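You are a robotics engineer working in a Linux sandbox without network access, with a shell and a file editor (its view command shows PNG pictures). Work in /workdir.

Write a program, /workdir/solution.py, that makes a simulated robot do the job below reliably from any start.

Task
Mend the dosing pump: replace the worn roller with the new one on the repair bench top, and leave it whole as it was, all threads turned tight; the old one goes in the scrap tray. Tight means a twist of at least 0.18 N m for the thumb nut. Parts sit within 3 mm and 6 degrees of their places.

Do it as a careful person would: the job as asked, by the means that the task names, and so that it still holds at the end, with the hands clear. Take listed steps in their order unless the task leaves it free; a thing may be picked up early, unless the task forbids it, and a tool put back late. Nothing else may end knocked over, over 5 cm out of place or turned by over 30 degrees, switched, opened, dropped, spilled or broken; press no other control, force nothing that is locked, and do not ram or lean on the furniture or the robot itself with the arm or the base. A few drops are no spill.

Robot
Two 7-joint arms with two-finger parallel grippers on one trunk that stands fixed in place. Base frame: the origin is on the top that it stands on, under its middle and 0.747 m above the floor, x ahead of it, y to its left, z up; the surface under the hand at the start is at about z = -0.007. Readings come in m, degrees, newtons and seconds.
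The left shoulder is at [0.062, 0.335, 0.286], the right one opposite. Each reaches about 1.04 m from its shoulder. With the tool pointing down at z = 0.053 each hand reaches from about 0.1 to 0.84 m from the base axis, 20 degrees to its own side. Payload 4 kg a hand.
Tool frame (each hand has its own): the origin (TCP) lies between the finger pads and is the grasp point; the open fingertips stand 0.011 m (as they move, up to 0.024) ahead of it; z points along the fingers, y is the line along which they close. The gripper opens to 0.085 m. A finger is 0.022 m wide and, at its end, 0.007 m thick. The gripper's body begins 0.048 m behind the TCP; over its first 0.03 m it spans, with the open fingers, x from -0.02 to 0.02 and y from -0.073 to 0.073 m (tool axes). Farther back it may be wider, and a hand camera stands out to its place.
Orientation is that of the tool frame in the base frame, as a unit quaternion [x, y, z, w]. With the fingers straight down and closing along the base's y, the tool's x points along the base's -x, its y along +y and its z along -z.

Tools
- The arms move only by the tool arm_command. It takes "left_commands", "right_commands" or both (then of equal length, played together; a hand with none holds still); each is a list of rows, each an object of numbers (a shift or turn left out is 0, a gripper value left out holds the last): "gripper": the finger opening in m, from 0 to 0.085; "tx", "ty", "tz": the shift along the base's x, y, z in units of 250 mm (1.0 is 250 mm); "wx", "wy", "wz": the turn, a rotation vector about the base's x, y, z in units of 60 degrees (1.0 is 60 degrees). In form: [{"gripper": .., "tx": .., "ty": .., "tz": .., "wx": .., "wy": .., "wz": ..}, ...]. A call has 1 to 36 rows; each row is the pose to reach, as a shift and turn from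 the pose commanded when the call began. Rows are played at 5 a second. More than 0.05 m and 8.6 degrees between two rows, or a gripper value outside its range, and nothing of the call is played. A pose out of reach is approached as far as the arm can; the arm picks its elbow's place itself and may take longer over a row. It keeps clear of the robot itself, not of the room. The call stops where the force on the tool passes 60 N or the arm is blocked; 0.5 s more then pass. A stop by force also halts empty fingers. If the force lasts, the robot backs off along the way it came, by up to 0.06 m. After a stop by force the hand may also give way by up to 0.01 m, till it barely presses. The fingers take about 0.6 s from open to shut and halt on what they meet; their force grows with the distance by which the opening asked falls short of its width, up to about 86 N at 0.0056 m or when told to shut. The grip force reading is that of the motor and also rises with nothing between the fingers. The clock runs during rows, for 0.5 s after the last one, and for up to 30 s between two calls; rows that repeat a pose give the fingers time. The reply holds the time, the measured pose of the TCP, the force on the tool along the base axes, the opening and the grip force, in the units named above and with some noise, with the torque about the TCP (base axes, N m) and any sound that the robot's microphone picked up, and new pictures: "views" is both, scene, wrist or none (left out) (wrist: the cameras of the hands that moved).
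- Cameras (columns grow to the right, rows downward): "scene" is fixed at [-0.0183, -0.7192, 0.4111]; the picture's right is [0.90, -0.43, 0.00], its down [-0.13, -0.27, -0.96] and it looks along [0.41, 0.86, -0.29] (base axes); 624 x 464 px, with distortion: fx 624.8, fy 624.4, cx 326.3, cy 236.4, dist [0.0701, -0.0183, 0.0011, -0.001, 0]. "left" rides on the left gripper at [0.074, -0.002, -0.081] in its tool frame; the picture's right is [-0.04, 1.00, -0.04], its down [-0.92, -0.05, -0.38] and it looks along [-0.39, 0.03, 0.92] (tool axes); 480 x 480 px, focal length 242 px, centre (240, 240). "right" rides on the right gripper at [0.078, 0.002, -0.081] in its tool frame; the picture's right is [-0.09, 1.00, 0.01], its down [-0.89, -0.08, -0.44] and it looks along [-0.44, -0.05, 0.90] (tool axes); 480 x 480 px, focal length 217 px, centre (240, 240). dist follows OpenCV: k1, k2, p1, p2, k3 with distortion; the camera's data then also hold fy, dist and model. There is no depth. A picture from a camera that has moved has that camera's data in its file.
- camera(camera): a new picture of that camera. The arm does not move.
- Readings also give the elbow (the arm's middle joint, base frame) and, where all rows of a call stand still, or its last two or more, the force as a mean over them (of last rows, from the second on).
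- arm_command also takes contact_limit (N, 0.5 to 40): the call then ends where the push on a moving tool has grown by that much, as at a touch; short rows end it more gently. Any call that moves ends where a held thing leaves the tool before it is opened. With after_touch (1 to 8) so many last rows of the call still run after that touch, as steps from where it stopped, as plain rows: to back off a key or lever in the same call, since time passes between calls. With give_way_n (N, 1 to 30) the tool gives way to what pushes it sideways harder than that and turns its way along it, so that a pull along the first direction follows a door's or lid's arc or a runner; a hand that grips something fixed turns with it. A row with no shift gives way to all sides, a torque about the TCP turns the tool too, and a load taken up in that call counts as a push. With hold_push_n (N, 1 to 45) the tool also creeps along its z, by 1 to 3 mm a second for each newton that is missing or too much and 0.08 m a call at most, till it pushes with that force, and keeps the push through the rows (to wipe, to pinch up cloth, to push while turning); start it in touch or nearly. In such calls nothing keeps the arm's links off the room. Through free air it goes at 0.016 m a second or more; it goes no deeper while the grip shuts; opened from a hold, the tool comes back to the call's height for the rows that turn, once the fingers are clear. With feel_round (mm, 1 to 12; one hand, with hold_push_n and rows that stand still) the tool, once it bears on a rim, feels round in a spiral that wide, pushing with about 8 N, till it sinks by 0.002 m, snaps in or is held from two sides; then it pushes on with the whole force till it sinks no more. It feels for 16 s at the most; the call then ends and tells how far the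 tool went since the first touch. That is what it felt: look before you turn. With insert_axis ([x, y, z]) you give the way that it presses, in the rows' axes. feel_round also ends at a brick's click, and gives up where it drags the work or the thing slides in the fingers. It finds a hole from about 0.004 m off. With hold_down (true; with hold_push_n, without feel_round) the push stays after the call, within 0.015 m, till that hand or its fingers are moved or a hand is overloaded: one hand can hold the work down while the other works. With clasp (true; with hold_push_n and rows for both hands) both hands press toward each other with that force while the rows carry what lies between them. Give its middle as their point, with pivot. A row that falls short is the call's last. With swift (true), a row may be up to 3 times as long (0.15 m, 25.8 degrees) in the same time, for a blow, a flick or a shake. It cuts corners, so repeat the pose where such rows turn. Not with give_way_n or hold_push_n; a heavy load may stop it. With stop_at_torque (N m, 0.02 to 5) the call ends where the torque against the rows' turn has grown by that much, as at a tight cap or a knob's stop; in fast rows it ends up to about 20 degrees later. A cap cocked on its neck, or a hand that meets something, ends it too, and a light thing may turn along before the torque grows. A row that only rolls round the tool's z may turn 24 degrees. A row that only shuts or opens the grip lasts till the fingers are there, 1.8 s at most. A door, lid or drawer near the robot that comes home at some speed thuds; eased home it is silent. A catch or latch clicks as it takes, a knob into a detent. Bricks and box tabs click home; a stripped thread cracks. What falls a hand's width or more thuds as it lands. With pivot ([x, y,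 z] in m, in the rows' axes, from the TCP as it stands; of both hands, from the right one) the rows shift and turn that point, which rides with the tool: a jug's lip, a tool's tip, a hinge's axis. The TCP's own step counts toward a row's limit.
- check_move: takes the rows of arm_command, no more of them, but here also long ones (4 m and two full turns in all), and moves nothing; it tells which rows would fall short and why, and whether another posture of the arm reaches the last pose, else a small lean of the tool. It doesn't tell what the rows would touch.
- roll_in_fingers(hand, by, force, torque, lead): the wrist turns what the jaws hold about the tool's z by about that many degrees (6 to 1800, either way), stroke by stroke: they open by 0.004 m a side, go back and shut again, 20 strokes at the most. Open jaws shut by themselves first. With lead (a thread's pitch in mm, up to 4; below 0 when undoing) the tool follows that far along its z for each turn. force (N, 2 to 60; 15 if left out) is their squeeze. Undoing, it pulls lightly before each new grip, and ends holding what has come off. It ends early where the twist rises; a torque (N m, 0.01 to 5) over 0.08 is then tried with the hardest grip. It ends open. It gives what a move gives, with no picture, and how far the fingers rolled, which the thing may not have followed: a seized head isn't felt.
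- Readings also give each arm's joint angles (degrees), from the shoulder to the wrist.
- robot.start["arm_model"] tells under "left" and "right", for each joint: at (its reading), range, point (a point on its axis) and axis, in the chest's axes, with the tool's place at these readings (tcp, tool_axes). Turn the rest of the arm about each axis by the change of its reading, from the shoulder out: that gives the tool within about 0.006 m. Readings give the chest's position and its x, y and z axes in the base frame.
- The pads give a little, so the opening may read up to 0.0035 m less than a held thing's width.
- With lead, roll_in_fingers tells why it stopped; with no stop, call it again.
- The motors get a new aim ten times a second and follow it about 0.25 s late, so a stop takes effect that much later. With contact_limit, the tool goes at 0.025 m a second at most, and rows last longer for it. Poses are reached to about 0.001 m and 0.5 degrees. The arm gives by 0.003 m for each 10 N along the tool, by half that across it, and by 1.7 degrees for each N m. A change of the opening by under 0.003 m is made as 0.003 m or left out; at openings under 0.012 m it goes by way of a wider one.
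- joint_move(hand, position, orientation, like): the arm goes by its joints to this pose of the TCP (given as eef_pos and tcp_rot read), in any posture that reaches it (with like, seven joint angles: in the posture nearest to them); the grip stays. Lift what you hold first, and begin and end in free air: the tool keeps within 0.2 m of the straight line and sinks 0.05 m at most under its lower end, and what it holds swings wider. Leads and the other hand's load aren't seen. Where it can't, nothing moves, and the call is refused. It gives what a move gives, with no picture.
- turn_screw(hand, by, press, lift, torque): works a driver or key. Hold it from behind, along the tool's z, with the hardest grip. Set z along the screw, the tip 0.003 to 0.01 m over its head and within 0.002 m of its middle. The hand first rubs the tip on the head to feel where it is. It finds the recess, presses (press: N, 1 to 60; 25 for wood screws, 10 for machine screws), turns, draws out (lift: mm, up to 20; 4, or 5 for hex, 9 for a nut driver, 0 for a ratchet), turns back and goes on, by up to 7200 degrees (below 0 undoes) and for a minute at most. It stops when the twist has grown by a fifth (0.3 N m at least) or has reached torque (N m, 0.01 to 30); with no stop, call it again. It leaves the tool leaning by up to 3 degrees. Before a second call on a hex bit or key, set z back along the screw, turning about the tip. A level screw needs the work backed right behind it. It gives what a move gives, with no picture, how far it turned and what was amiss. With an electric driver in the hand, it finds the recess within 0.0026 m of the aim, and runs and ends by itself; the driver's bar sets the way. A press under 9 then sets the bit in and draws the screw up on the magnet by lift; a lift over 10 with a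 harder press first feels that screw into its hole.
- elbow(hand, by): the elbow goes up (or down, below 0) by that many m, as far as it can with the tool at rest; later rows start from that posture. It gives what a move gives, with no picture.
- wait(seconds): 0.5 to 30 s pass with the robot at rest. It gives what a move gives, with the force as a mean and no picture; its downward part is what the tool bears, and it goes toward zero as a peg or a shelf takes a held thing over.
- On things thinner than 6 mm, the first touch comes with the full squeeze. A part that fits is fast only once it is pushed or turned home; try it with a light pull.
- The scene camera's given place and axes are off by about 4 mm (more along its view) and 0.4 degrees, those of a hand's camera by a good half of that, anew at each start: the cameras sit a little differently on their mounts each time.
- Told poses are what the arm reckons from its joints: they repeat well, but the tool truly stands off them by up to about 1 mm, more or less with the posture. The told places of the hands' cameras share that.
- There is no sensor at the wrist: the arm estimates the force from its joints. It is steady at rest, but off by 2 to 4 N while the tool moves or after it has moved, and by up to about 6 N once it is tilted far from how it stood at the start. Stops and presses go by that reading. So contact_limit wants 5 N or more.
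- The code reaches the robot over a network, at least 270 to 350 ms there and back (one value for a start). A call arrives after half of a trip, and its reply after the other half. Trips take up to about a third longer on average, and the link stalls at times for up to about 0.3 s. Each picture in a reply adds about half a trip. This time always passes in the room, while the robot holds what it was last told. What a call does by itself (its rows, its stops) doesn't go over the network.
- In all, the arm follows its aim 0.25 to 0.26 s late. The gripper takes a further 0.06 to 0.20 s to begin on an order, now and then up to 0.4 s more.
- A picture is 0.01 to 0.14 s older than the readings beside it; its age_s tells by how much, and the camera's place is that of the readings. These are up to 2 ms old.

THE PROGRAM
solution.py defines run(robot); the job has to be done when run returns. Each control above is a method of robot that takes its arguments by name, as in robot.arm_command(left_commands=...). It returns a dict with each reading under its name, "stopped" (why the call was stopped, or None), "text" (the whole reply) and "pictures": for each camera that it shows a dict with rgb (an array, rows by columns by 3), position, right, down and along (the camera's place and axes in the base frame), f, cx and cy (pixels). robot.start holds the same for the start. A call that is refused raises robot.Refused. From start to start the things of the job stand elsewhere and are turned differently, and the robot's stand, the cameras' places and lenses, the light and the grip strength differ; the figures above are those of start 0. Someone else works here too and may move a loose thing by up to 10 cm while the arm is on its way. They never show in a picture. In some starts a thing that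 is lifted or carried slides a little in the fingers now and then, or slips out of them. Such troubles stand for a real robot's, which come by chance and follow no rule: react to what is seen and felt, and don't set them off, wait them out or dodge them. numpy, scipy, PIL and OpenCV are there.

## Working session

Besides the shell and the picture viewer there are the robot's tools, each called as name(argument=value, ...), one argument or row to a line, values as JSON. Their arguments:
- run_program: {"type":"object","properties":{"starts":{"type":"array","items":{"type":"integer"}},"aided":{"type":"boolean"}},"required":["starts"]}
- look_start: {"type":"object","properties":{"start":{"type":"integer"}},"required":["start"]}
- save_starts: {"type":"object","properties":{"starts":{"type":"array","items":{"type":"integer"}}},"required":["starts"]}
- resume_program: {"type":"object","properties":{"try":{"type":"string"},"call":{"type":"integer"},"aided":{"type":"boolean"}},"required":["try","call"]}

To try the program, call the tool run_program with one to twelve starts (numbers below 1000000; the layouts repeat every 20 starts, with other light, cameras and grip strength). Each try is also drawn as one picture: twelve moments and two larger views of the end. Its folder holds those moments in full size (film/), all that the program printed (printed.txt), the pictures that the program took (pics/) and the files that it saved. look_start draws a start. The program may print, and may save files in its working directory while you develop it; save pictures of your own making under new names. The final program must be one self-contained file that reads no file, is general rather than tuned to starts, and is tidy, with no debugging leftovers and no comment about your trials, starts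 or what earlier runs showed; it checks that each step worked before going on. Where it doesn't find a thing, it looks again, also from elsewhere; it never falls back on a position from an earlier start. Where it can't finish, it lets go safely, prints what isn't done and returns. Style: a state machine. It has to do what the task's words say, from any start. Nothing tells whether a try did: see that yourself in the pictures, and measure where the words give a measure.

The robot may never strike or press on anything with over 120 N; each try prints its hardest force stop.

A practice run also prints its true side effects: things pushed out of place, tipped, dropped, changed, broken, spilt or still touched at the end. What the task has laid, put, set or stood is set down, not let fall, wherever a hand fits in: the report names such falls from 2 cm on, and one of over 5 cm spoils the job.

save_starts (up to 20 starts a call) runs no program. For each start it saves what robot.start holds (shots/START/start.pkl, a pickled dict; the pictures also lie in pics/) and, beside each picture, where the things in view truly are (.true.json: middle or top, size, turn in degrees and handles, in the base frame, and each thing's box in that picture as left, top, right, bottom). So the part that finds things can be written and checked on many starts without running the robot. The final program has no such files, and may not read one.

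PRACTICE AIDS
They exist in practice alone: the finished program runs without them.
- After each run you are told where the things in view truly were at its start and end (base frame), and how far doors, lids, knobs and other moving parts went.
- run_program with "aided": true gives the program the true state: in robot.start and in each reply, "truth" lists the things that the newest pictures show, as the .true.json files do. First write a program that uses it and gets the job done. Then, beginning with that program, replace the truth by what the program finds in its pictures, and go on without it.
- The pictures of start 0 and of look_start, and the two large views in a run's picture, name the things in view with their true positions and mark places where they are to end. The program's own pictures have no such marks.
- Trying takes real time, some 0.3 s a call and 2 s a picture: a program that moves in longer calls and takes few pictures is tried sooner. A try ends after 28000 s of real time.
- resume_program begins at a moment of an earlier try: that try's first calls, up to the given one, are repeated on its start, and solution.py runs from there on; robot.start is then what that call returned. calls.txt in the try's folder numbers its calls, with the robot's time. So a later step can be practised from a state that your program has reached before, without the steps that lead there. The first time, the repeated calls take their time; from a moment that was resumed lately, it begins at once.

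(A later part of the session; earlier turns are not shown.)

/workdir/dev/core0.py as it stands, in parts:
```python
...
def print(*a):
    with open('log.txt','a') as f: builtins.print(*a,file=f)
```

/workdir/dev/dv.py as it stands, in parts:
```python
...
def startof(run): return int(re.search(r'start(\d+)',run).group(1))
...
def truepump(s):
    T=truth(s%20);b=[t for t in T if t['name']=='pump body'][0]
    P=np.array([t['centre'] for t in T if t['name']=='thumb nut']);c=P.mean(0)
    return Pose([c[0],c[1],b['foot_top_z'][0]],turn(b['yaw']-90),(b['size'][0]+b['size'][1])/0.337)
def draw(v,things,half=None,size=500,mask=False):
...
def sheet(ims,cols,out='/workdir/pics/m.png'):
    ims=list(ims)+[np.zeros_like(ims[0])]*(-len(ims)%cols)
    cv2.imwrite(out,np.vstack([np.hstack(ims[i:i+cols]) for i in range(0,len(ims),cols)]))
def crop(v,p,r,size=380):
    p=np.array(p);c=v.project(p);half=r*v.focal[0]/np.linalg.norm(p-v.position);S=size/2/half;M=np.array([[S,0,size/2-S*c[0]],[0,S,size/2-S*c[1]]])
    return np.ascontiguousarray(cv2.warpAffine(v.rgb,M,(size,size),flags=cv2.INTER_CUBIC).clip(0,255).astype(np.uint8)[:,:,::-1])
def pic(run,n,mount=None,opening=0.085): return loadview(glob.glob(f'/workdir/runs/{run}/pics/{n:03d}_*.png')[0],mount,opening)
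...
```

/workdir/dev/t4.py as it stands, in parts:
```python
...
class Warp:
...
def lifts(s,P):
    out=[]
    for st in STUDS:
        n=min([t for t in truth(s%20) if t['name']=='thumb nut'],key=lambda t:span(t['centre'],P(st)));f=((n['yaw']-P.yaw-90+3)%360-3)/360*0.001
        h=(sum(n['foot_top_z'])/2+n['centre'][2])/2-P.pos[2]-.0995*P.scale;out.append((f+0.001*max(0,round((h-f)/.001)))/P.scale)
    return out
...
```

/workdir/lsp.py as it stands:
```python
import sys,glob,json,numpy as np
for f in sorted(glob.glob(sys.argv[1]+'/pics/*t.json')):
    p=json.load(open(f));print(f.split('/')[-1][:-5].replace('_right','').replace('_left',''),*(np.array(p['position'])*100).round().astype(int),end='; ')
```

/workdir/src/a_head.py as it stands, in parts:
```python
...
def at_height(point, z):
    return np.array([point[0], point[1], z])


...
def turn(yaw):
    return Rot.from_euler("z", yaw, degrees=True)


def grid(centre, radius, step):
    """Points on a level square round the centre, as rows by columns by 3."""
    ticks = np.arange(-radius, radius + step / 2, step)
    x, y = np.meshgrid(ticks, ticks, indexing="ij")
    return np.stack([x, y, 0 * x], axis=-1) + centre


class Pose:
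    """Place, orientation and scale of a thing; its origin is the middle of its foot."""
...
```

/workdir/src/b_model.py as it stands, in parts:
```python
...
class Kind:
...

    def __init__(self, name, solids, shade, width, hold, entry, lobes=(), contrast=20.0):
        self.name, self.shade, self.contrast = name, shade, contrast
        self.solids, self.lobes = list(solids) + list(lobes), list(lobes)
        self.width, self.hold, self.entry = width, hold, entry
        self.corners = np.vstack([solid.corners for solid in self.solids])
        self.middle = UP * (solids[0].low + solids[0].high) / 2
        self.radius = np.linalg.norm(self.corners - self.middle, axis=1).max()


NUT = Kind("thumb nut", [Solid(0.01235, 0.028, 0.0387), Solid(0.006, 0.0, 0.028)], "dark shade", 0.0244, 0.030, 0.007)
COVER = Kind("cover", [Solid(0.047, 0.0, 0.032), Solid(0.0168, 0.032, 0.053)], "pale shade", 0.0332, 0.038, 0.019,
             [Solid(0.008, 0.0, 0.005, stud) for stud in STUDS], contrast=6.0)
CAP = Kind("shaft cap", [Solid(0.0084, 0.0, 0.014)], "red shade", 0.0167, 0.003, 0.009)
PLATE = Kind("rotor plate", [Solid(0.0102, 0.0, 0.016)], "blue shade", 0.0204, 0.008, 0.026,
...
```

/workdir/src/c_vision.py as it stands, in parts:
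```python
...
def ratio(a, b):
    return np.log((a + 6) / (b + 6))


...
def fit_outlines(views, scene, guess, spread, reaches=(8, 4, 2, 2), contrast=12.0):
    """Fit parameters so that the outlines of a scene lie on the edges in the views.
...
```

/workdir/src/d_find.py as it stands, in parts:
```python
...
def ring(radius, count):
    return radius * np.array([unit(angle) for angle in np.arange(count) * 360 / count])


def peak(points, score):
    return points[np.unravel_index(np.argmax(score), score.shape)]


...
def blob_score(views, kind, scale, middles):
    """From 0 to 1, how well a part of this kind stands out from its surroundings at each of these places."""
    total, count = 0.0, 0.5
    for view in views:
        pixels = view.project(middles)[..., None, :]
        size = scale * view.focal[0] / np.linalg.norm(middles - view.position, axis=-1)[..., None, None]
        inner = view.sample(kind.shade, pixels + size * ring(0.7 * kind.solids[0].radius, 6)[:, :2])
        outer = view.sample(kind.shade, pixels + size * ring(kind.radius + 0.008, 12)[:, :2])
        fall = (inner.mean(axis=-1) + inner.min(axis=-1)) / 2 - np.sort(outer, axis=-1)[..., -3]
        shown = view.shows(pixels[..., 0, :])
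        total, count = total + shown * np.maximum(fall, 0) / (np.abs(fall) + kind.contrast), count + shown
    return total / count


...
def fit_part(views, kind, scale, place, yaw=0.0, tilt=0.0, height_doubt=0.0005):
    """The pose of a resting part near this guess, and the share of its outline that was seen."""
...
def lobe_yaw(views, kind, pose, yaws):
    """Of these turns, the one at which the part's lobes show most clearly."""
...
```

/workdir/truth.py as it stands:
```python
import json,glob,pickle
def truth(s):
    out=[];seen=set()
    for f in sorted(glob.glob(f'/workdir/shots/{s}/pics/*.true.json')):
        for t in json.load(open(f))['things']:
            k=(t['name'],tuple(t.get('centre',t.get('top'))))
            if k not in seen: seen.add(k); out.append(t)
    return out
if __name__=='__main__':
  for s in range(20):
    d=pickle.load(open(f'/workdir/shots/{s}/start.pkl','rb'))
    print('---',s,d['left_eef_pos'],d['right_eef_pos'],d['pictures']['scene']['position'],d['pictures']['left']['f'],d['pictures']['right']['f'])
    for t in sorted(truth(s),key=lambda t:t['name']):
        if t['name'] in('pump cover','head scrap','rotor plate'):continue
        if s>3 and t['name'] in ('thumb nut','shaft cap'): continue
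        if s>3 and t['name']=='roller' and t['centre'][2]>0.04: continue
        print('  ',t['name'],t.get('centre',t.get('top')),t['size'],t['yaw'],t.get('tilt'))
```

View /workdir/pics/m.png

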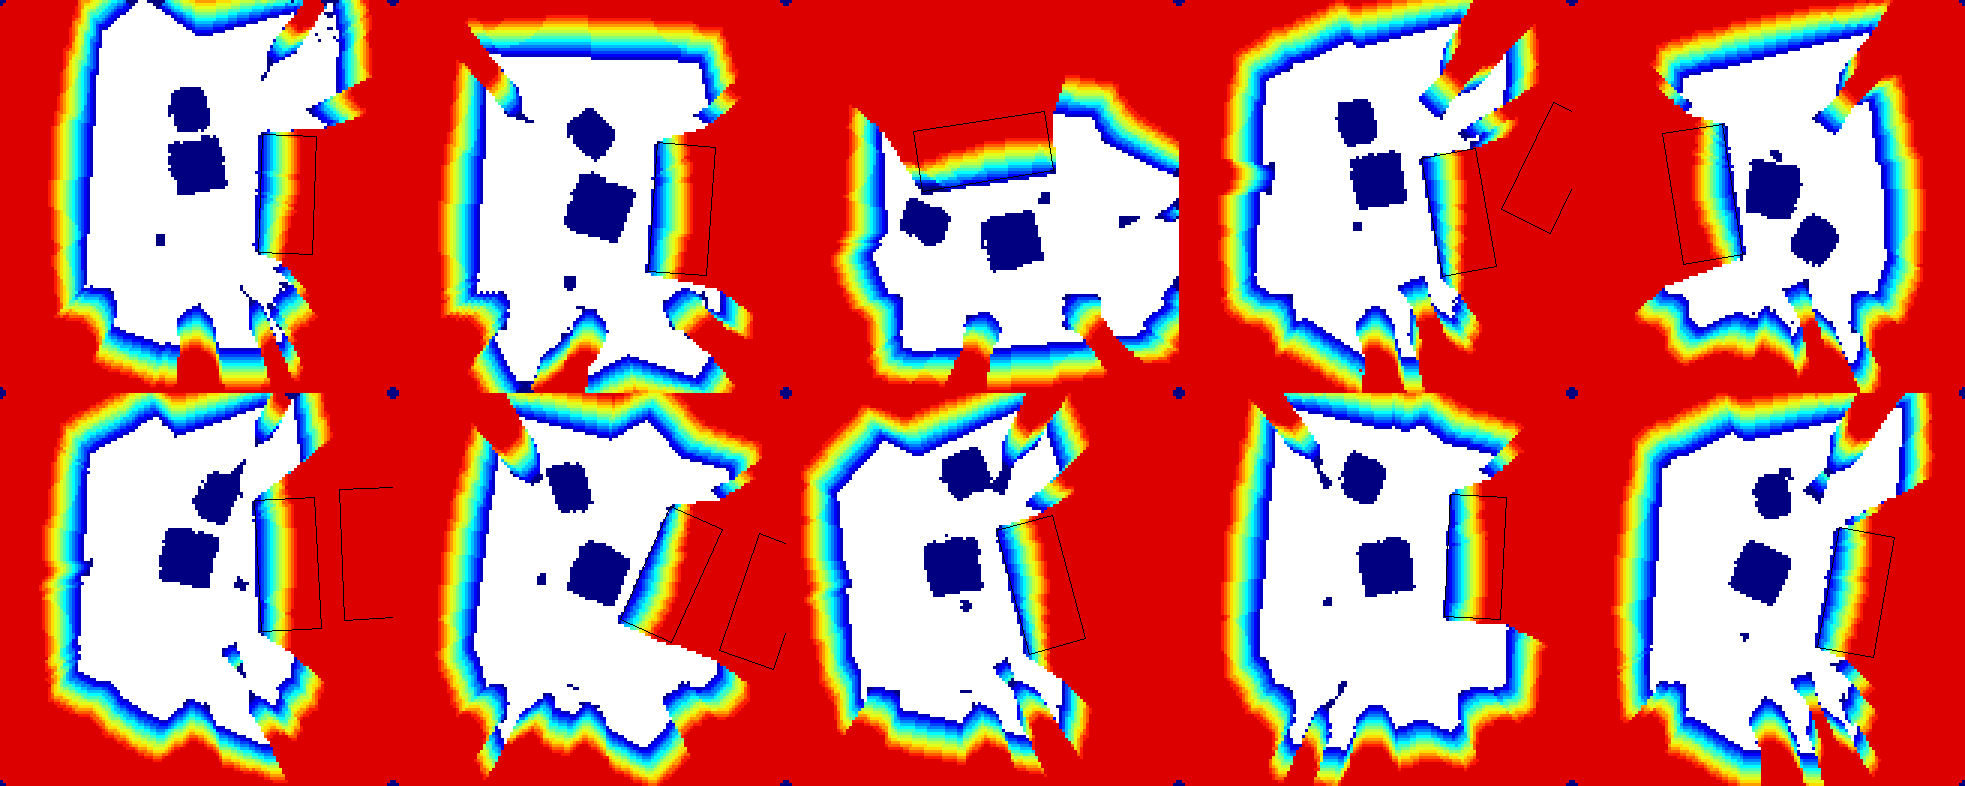

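```bash
cd /workdir && python3 lsp.py runs/010_start1 | tr '\n' ' ' | cut -c1-900; grep HELD runs/010_start1/log.txt | tail -4; cat > dev/t7.py <<'E'
from t4 import *
def calib(run,ns):
    s=startof(run);P=truepump(s);L=lifts(s,P);mount=np.zeros(6);V=[pic(run,n,mount) for n in ns]
    def scene(q):
        pump=Pose([*q[:2],P.pos[2]],turn(q[2]),P.scale)
        return [(pump*Pose(STUDS[i]+UP*(0.079+L[i])),NUT.solids,'dark shade') for i in range(3)]+[(pump*Pose(UP*0.074),COVER.solids,None),(pump,FITTINGS,None),(pump,TUBE_ENDS,'warm shade'),(pump,DECK,'green shade')],q[3:9]
    q,sup=fit_outlines(V,scene,[*P.pos[:2],P.yaw]+[0]*6,[.005,.005,3,.003,.003,.006,.005,.005,.005],(10,6,4,2,2));return q[3:9],P
if __name__=='__main__':
  ims=[]
  for run,ns,L in(('008_start0',(10,13,15),[(COVER,(289,291),(.36,-.42)),(CAP,(324,326),(.47,-.38)),(PLATE,(359,361),(.25,-.34)),(ROLLER,(389,392),(.412,-.19)),(NUT,(109,),(.3,-.27))]),('008_start6',(11,13,16),[(COVER,(310,313,307),(.38,.17)),(CAP,(345,347),(.47,.25)),(PLATE,(380,382),(.55,.25)),(ROLLER,(410,412),(.39,.02)),(NUT,(111,),(.5,.17))])):
    m,P=calib(run,ns)
    for K,nn,p in L:
      for n in nn:
        V=[pic(run,n,m)];g=grid(at_height(p,P.pos[2]),.1,.003);sc=blob_score(V,K,P.scale,g+K.middle*P.scale);c=peak(g,sc);yaw=0;t=time.time()
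        if K.lobes: yaw=lobe_yaw(V,K,Pose(c,None,P.scale),np.arange(-60,60,3))
        po,sup=fit_part(V,K,P.scale,c,yaw);y2=0
        if K.lobes: y2=lobe_yaw(V,K,po,po.yaw+np.arange(-4,4,.2))
        print(K.name,n,'%.2f'%sc.max(),(c-po.pos)[:2]*1e3,po.pos[:2]*1e3,'%d %.1f %.1f sup %.2f %.1fs'%(yaw,po.yaw,y2,sup,time.time()-t))
      ims.append(draw(V[0],[(po,K.solids,K.shade)],size=380))
  sheet(ims,5)
E
cd dev; python3 t7.py
```

```text
000 35 16 35; 000 34 -20 42; 006 42 35 45; 010 42 -34 45; 015 53 13 44; 018 60 -5 43; 020 42 -3 44; 023 51 -2 28; 025 56 -5 30; 028 59 -1 30; 030 56 3 27; 033 36 6 28; 048 36 6 28; 059 36 6 28; 061 36 6 28; 066 40 8 28; 081 40 8 28; 
  HELD over [-1.  1. 20.] -134 90 0.0301 [0.401, 0.09, 0.18]
  HELD back [-0.  1. 21.] -134 90 0.0301 [0.336, 0.134, 0.18]
  HELD down [-0.  0. 20.] -134 90 0.0301 [0.337, 0.133, 0.033]
  HELD MOVED [0.337 0.134] {'name': 'roller', 'centre': [0.344, 0.135, 0.002], 'size': [0.019, 0.019, 0.025], 'yaw': -169.0, 'tilt': 90, 'foot_top_z': [-0.01, 0.014]}
cover 289 0.29 [ 2.22 11.17] [ 359.78 -420.17] 48 38.2 34.2 sup 0.58 0.1s
cover 291 0.37 [-0.78  0.81] [ 371.78 -397.81] 15 12.6 15.4 sup 0.04 0.1s
shaft cap 324 0.60 [0.57 0.31] [ 471.43 -378.31] 0 0.0 0.0 sup 0.97 0.0s
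shaft cap 326 0.60 [-2.21 -0.01] [ 471.21 -377.99] 0 0.0 0.0 sup 0.81 0.0s
rotor plate 359 0.57 [-0.2  -0.27] [ 249.2  -337.73] 21 21.5 21.7 sup 1.00 0.1s
rotor plate 361 0.56 [-0.1  -0.03] [ 249.1  -337.97] 21 21.4 21.2 sup 0.98 0.1s
roller 389 0.50 [-1.16  1.34] [ 412.16 -189.34] 0 -0.0 0.0 sup 1.00 0.0s
roller 392 0.50 [-1.08 -0.72] [ 412.08 -190.28] 0 0.0 0.0 sup 0.90 0.0s
thumb nut 109 0.57 [-0.41 -2.32] [ 299.41 -268.68] 0 0.0 0.0 sup 1.00 0.0s
cover 310 0.51 [0.09 0.43] [465.91  69.57] -21 -19.8 -20.8 sup 0.01 0.1s
cover 313 0.48 [-2.53 12.21] [381.53 171.79] -3 -13.2 -14.2 sup 0.80 0.1s
cover 307 0.48 [-4.4  -6.03] [380.4  169.03] -21 -16.2 -15.2 sup 0.52 0.1s
shaft cap 345 0.58 [-1.38 -0.57] [470.38 249.57] 0 0.0 0.0 sup 0.92 0.0s
shaft cap 347 0.59 [-1.37 -0.65] [470.37 249.65] 0 -0.0 0.0 sup 0.97 0.0s
rotor plate 380 0.53 [-0.7   1.35] [549.7  250.65] 3 3.6 3.6 sup 0.99 0.1s
rotor plate 382 0.52 [-0.6  -1.45] [549.6  250.45] 3 3.6 3.6 sup 1.00 0.1s
roller 410 0.54 [1.99 1.02] [387.01  17.98] 0 -0.0 0.0 sup 0.99 0.0s
roller 412 0.53 [-1.19  1.21] [387.19  17.79] 0 -0.0 0.0 sup 0.90 0.0s
thumb nut 111 0.54 [-1.46 -1.42] [500.46 170.42] 0 -0.0 0.0 sup 0.98 0.0s
```

View /workdir/pics/m.png

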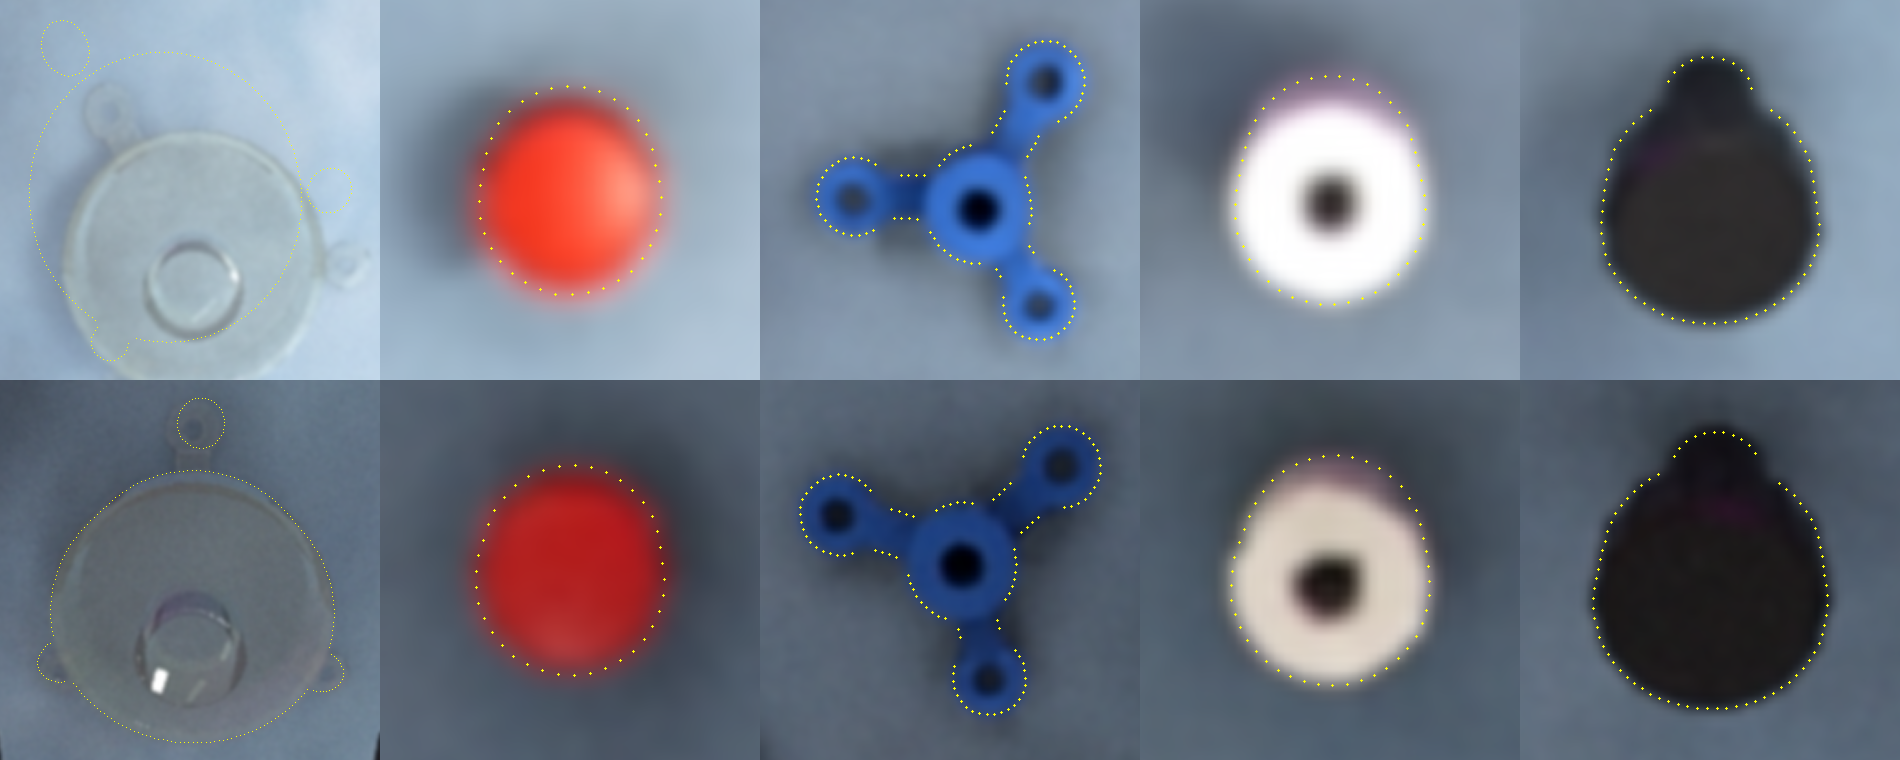

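```bash
cd /workdir && cat > dev/t2.py <<'E'
from dv import *
A=[];B=[]
for run,n,p in (('008_start0',289,(.36,-.42)),('008_start0',291,(.36,-.42)),('008_start6',310,(.38,.17)),('008_start6',313,(.38,.17))):
    v=pic(run,n);rgb=v.rgb.copy();h=100*ratio(rgb[...,0],rgb[...,2]);v.rgb=np.dstack([(h-np.median(h[:250]))*10+80]*3);A.append(crop(v,(*p,.01),.09,440))
    l=100*np.log(rgb@[.3,.59,.11]);v.rgb=np.dstack([(l-cv2.GaussianBlur(l,(0,0),3))*20+128]*3);B.append(crop(v,(*p,.01),.09,440))
sheet(A+B,4)
E
cd dev; python3 t2.py
```

```text
(no output)
```

View /workdir/pics/m.png

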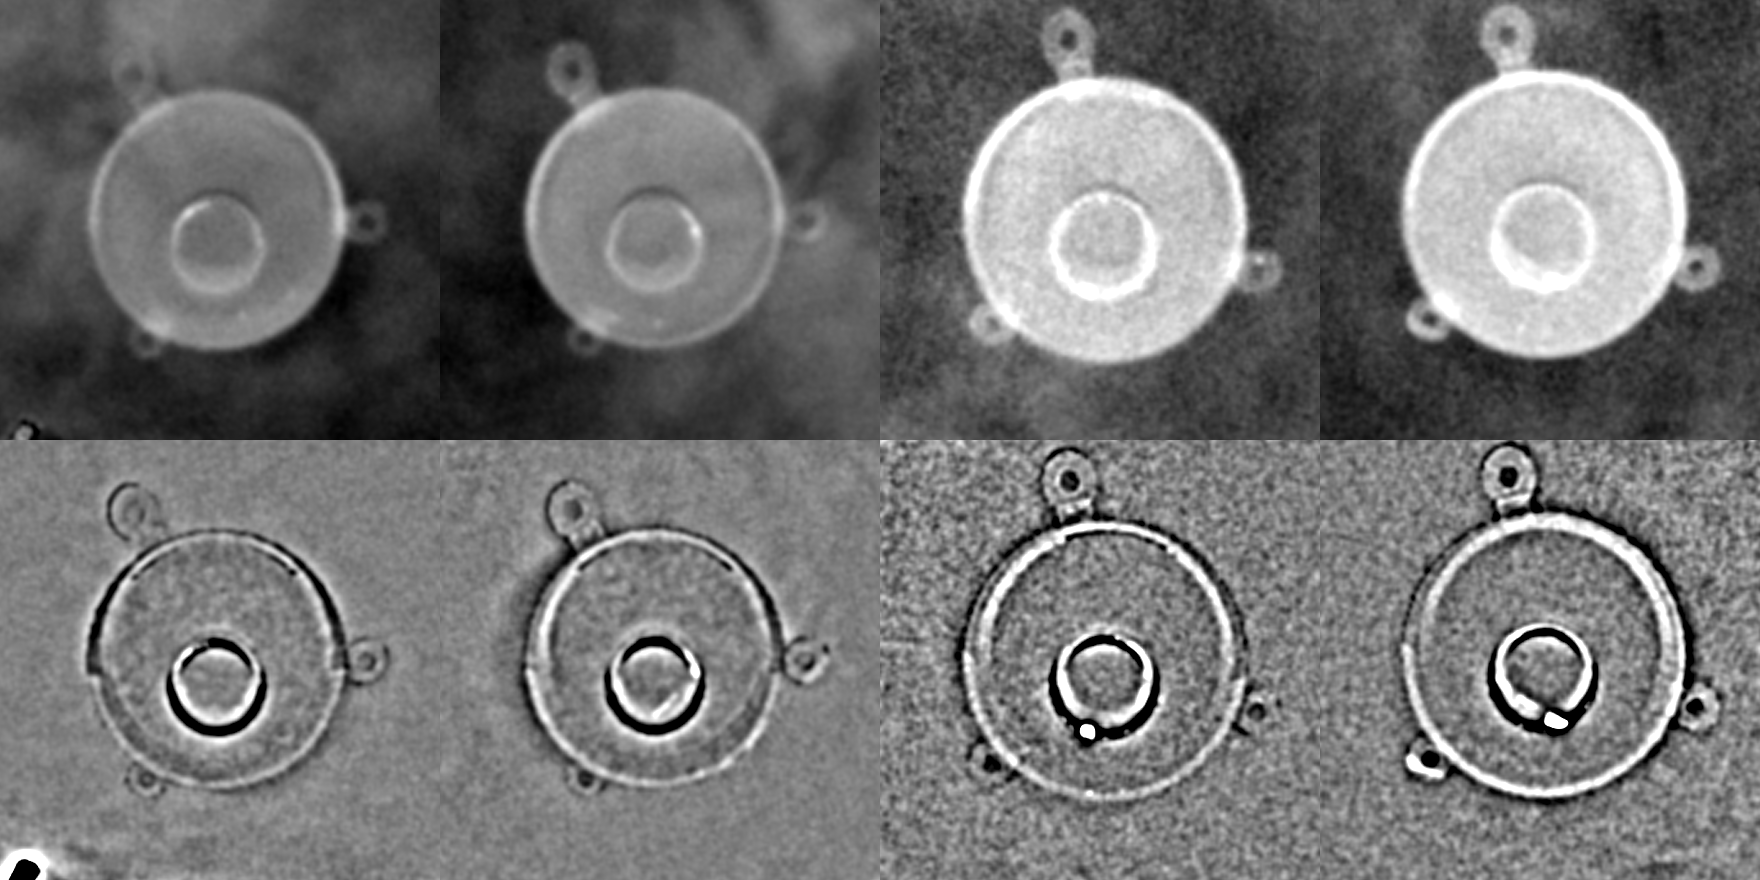

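```bash
cd /workdir && python3 - <<'E'
s=open('src/c_vision.py').read()
s=s.replace('''    "red shade"''','''    "haze shade": lambda r, g, b: 100 * ratio(r, b),
    "red shade"''')
open('src/c_vision.py','w').write(s)
s=open('src/b_model.py').read()
s=s.replace('0.053)], "pale shade"','0.053)], "haze shade"').replace("contrast=6.0)","contrast=3.0, halo=0.055)").replace("lobes=(), contrast=20.0):","lobes=(), contrast=20.0, halo=None):").replace("axis=1).max()\n","axis=1).max()\n        self.halo = halo or self.radius + 0.008\n")
open('src/b_model.py','w').write(s)
s=open('src/d_find.py').read()
s=s.replace("ring(0.7 * kind.solids[0].radius, 6)","ring(0.9 * kind.solids[0].radius - 0.002, 8)").replace("ring(kind.radius + 0.008, 12)","ring(kind.halo, 12)").replace("(inner.mean(axis=-1) + inner.min(axis=-1)) / 2 -","np.sort(inner, axis=-1)[..., :4].mean(axis=-1) -")
open('src/d_find.py','w').write(s)
E
cat > dev/t8.py <<'E'
from t7 import *
ims=[]
for run,ns,nn,p in(('008_start0',(10,13,15),(289,291),(.36,-.42)),('008_start6',(11,13,16),(310,313,307),(.38,.17))):
    m,P=calib(run,ns);K=COVER
    for n in nn:
        V=[pic(run,n,m)];g=grid(at_height(p,P.pos[2]),.1,.003);sc=blob_score(V,K,P.scale,g+K.middle*P.scale);c=peak(g,sc)
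        yaw=lobe_yaw(V,K,Pose(c,None,P.scale),np.arange(-60,60,3));po,sup=fit_part(V,K,P.scale,c,yaw);y2=lobe_yaw(V,K,po,np.arange(-60,60,.5));po2,sup=fit_part(V,K,P.scale,po.pos,y2)
        print(K.name,n,'%.2f'%sc.max(),(c-po.pos)[:2]*1e3,po.pos[:2]*1e3,po2.pos[:2]*1e3,'%d %.1f %.1f %.1f sup %.2f'%(yaw,po.yaw,y2,po2.yaw,sup))
    V=[pic(run,n,m) for n in nn]
    def scene(q):
        pose=Pose([*q[:2],P.pos[2]],turn(q[2]),P.scale);d=q[3:].reshape(-1,4)
        return [(Warp(pose,K.solids[0],d[0]),K.solids[:1],K.shade)]+[(Warp(pose,so,d[1]),[so],K.shade) for so in K.lobes],None
    q,sup=fit_outlines(V,scene,[*po2.pos[:2],po2.yaw]+[0]*8,[.003,.003,2,.003,.003,.003,1e-6,.002,.002,.002,1e-6],(4,3,2,2),3);print(q[:2]*1e3,q[2],q[3:]*1e3,np.array(sup))
E
cd dev; python3 t8.py
```

```text
cover 289 0.24 [-0.93 -3.35] [ 359.93 -420.65] [ 359.95 -420.68] 3 6.4 7.0 7.2 sup 0.72
cover 291 0.31 [1.36 0.53] [ 360.64 -418.53] [ 360.68 -418.56] 9 7.5 7.0 7.3 sup 0.77
[ 359.68 -419.4 ] 7.546858063429357 [ 1.43  0.   -3.67  0.    1.16  0.54 -0.34 -0.  ] [0.98 0.51 0.63 0.14]
cover 310 0.52 [ 1.71 -0.8 ] [380.29 169.8 ] [380.29 169.76] -15 -14.2 -14.0 -14.0 sup 0.83
cover 313 0.51 [0.3  0.19] [381.7  171.81] [381.7  171.83] -15 -14.2 -14.0 -14.0 sup 0.87
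cover 307 0.49 [1.49 6.  ] [380.51 169.  ] [380.55 168.83] -15 -13.9 -15.5 -13.9 sup 0.62
[380.27 171.22] -13.92477455843936 [ 1.82  0.63 -4.35  0.    1.42  3.62 -0.48 -0.  ] [0.89 0.89 0.96 0.84]
```

```bash
cd /workdir && sed -i 's/Solid(0.047, 0.0, 0.032), Solid(0.0168, 0.032, 0.053)/Solid(0.0486, 0.0, 0.028), Solid(0.0168, 0.028, 0.053)/; s/Solid(0.008, 0.0, 0.005, stud)/Solid(0.009, 0.001, 0.005, stud)/; s/contrast=3.0/contrast=2.0/' src/b_model.py; cd dev; python3 t8.py; cd ..; sed -E 's/ q \[[^]]*\]//; s/ t=[0-9./]*//; s/ p-?[0-9.]+ r-?[0-9.]+//; s/\[[0-9.]+, -?[0-9.]+, [0-9.]+\],? //g; s/F \[[^]]*\]//' runs/011_start1/log.txt | awk '/TRUE/{printf "%s\n",$0; next}{printf "%s | ",substr($0,1,110)}' | cut -c1-260 | head -24
```

```text
cover 289 0.25 [-0.69 -1.74] [ 359.69 -419.26] [ 359.68 -419.25] 6 7.4 7.5 7.4 sup 0.85
cover 291 0.33 [2.43 1.44] [ 359.57 -419.44] [ 359.57 -419.45] 9 7.5 7.5 7.5 sup 0.90
[ 359.67 -419.39] 7.523229980347898 [-0.13  0.    0.14  0.    0.24  0.68 -0.67 -0.  ] [0.98 0.51 0.63 0.16]
cover 310 0.54 [ 1.7  -2.04] [380.3  171.04] [380.29 171.04] -12 -13.7 -13.5 -13.7 sup 0.94
cover 313 0.54 [1.38 0.77] [380.62 171.23] [380.63 171.24] -15 -13.9 -14.0 -14.0 sup 0.97
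cover 307 0.52 [ 2.03 -5.06] [379.97 171.06] [379.97 171.09] 30 28.9 -14.0 -14.0 sup 0.77
[380.26 171.22] -13.914612584448161 [ 0.23  0.62 -0.39  0.    0.45  3.38 -0.58 -0.  ] [0.89 0.89 0.96 0.85]
r mv h179.9 w85.1 gf0  Tz -0.15   | r mv h134.8 w85.1 gf0  Tz -0.16   | l mv h-179.9 w85.1 gf0  Tz 0.11   | l joint h-146.3 w85.1 gf0 F Tz -0.01   | l mv h-146.4 w33.6 gf0 F Tz 0.17   | l mv h-146.4 w33.6 gf0 F Tz 0.05   | l grip h-146.4 w24.1 gf18  Tz 0.09   
l spin h54.0 w24.1 gf18 F Tz 0.09   |    TRUE [(31.0), (-169.0)]
l grip h53.6 w31.8 gf0 F Tz 0.1   | l spin h84.0 w31.8 gf0  Tz -0.13   | l grip h83.8 w24.1 gf18  Tz -0.11   | l spin h34.0 w24.1 gf18  Tz -0.03 stopped in row 3 (left hand): the torque grew by the amount asked; the comma |    TRUE [(-19.0), (-169.0)]
l wait h34.1 w24.1 gf18  Tz -0.05   | l grip h34.1 w31.8 gf0 F Tz -0.02   | l spin h64.4 w31.8 gf0  Tz 0.0   | l grip h64.3 w24.1 gf18  Tz 0.08   | l spin h164.6 w24.1 gf18  Tz 0.05   |    TRUE [(82.0), (-169.0)]
l roll h-48.5 w35.7 gf0  Tz -0.02 the twist at the wrist rose to the torque asked for ['fingers rolled: 272.0' |    TRUE [(169.0), (-169.0)]
['chest axes: [[0.0, 0.0, 1.0]]', 'fingers rolled: 272.0', 'strokes: 3', 'stopped: the twist at the wrist rose | l mv h4.2 w35.7 gf0  Tz 0.01   | l grip h4.2 w24.1 gf18  Tz -0.01   | l spin h0.6 w23.4 gf17  Tz 0.37   |    TRUE [(167.0), (-169.0)]
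l spin h-3.1 w23.4 gf18  Tz 0.41   |    TRUE [(165.0), (-169.0)]
l spin h-7.2 w23.4 gf18 F Tz 0.35   |    TRUE [(163.0), (-169.0)]
l spin h-11.1 w24.1 gf18  Tz 0.45   |    TRUE [(160.0), (-169.0)]
l grip h-11.9 w31.8 gf0  Tz 0.01   | l grip h-11.9 w24.1 gf18  Tz -0.05   | l spin h-15.2 w24.1 gf18  Tz 0.51   |    TRUE [(157.0), (-169.0)]
l spin h-19.2 w24.1 gf18  Tz 0.46   |    TRUE [(155.0), (-169.0)]
l spin h-23.1 w24.1 gf19  Tz 0.3   |    TRUE [(154.0), (-169.0)]
l spin h-27.2 w24.1 gf18 F Tz 0.38   |    TRUE [(154.0), (-169.0)]
l grip h-27.9 w31.8 gf0  Tz -0.16   | l grip h-28.0 w24.1 gf19  Tz -0.2   | l spin h-31.2 w24.1 gf18  Tz 0.35   |    TRUE [(153.0), (-169.0)]
l spin h-35.3 w24.1 gf19 F Tz 0.37   |    TRUE [(153.0), (-169.0)]
l spin h-39.4 w23.4 gf19 F Tz 0.29   |    TRUE [(152.0), (-169.0)]
l spin h-43.1 w24.1 gf19 F Tz 0.45   |    TRUE [(152.0), (-169.0)]
l grip h-44.0 w31.8 gf0 F Tz -0.12   | l grip h-44.0 w24.1 gf24 F Tz -0.18   | l spin h-47.0 w24.1 gf23  Tz 0.22   |    TRUE [(149.0), (-169.0)]
l spin h-51.2 w24.1 gf24  Tz 0.64   |    TRUE [(149.0), (-169.0)]
l spin h-55.0 w24.1 gf24  Tz 0.46   |    TRUE [(148.0), (-169.0)]
l spin h-59.3 w24.1 gf23 F Tz 0.46   |    TRUE [(147.0), (-169.0)]
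l grip h-60.1 w31.8 gf0 F Tz -0.09   | l grip h-60.1 w24.1 gf40 F Tz -0.19   | l spin h-63.1 w24.1 gf39  Tz 0.27   |    TRUE [(144.0), (-170.0)]
l spin h-66.7 w24.1 gf40  Tz 0.58   |    TRUE [(142.0), (-170.0)]
l spin h-71.0 w24.1 gf40  Tz 0.54   |    TRUE [(139.0), (-171.0)]
```

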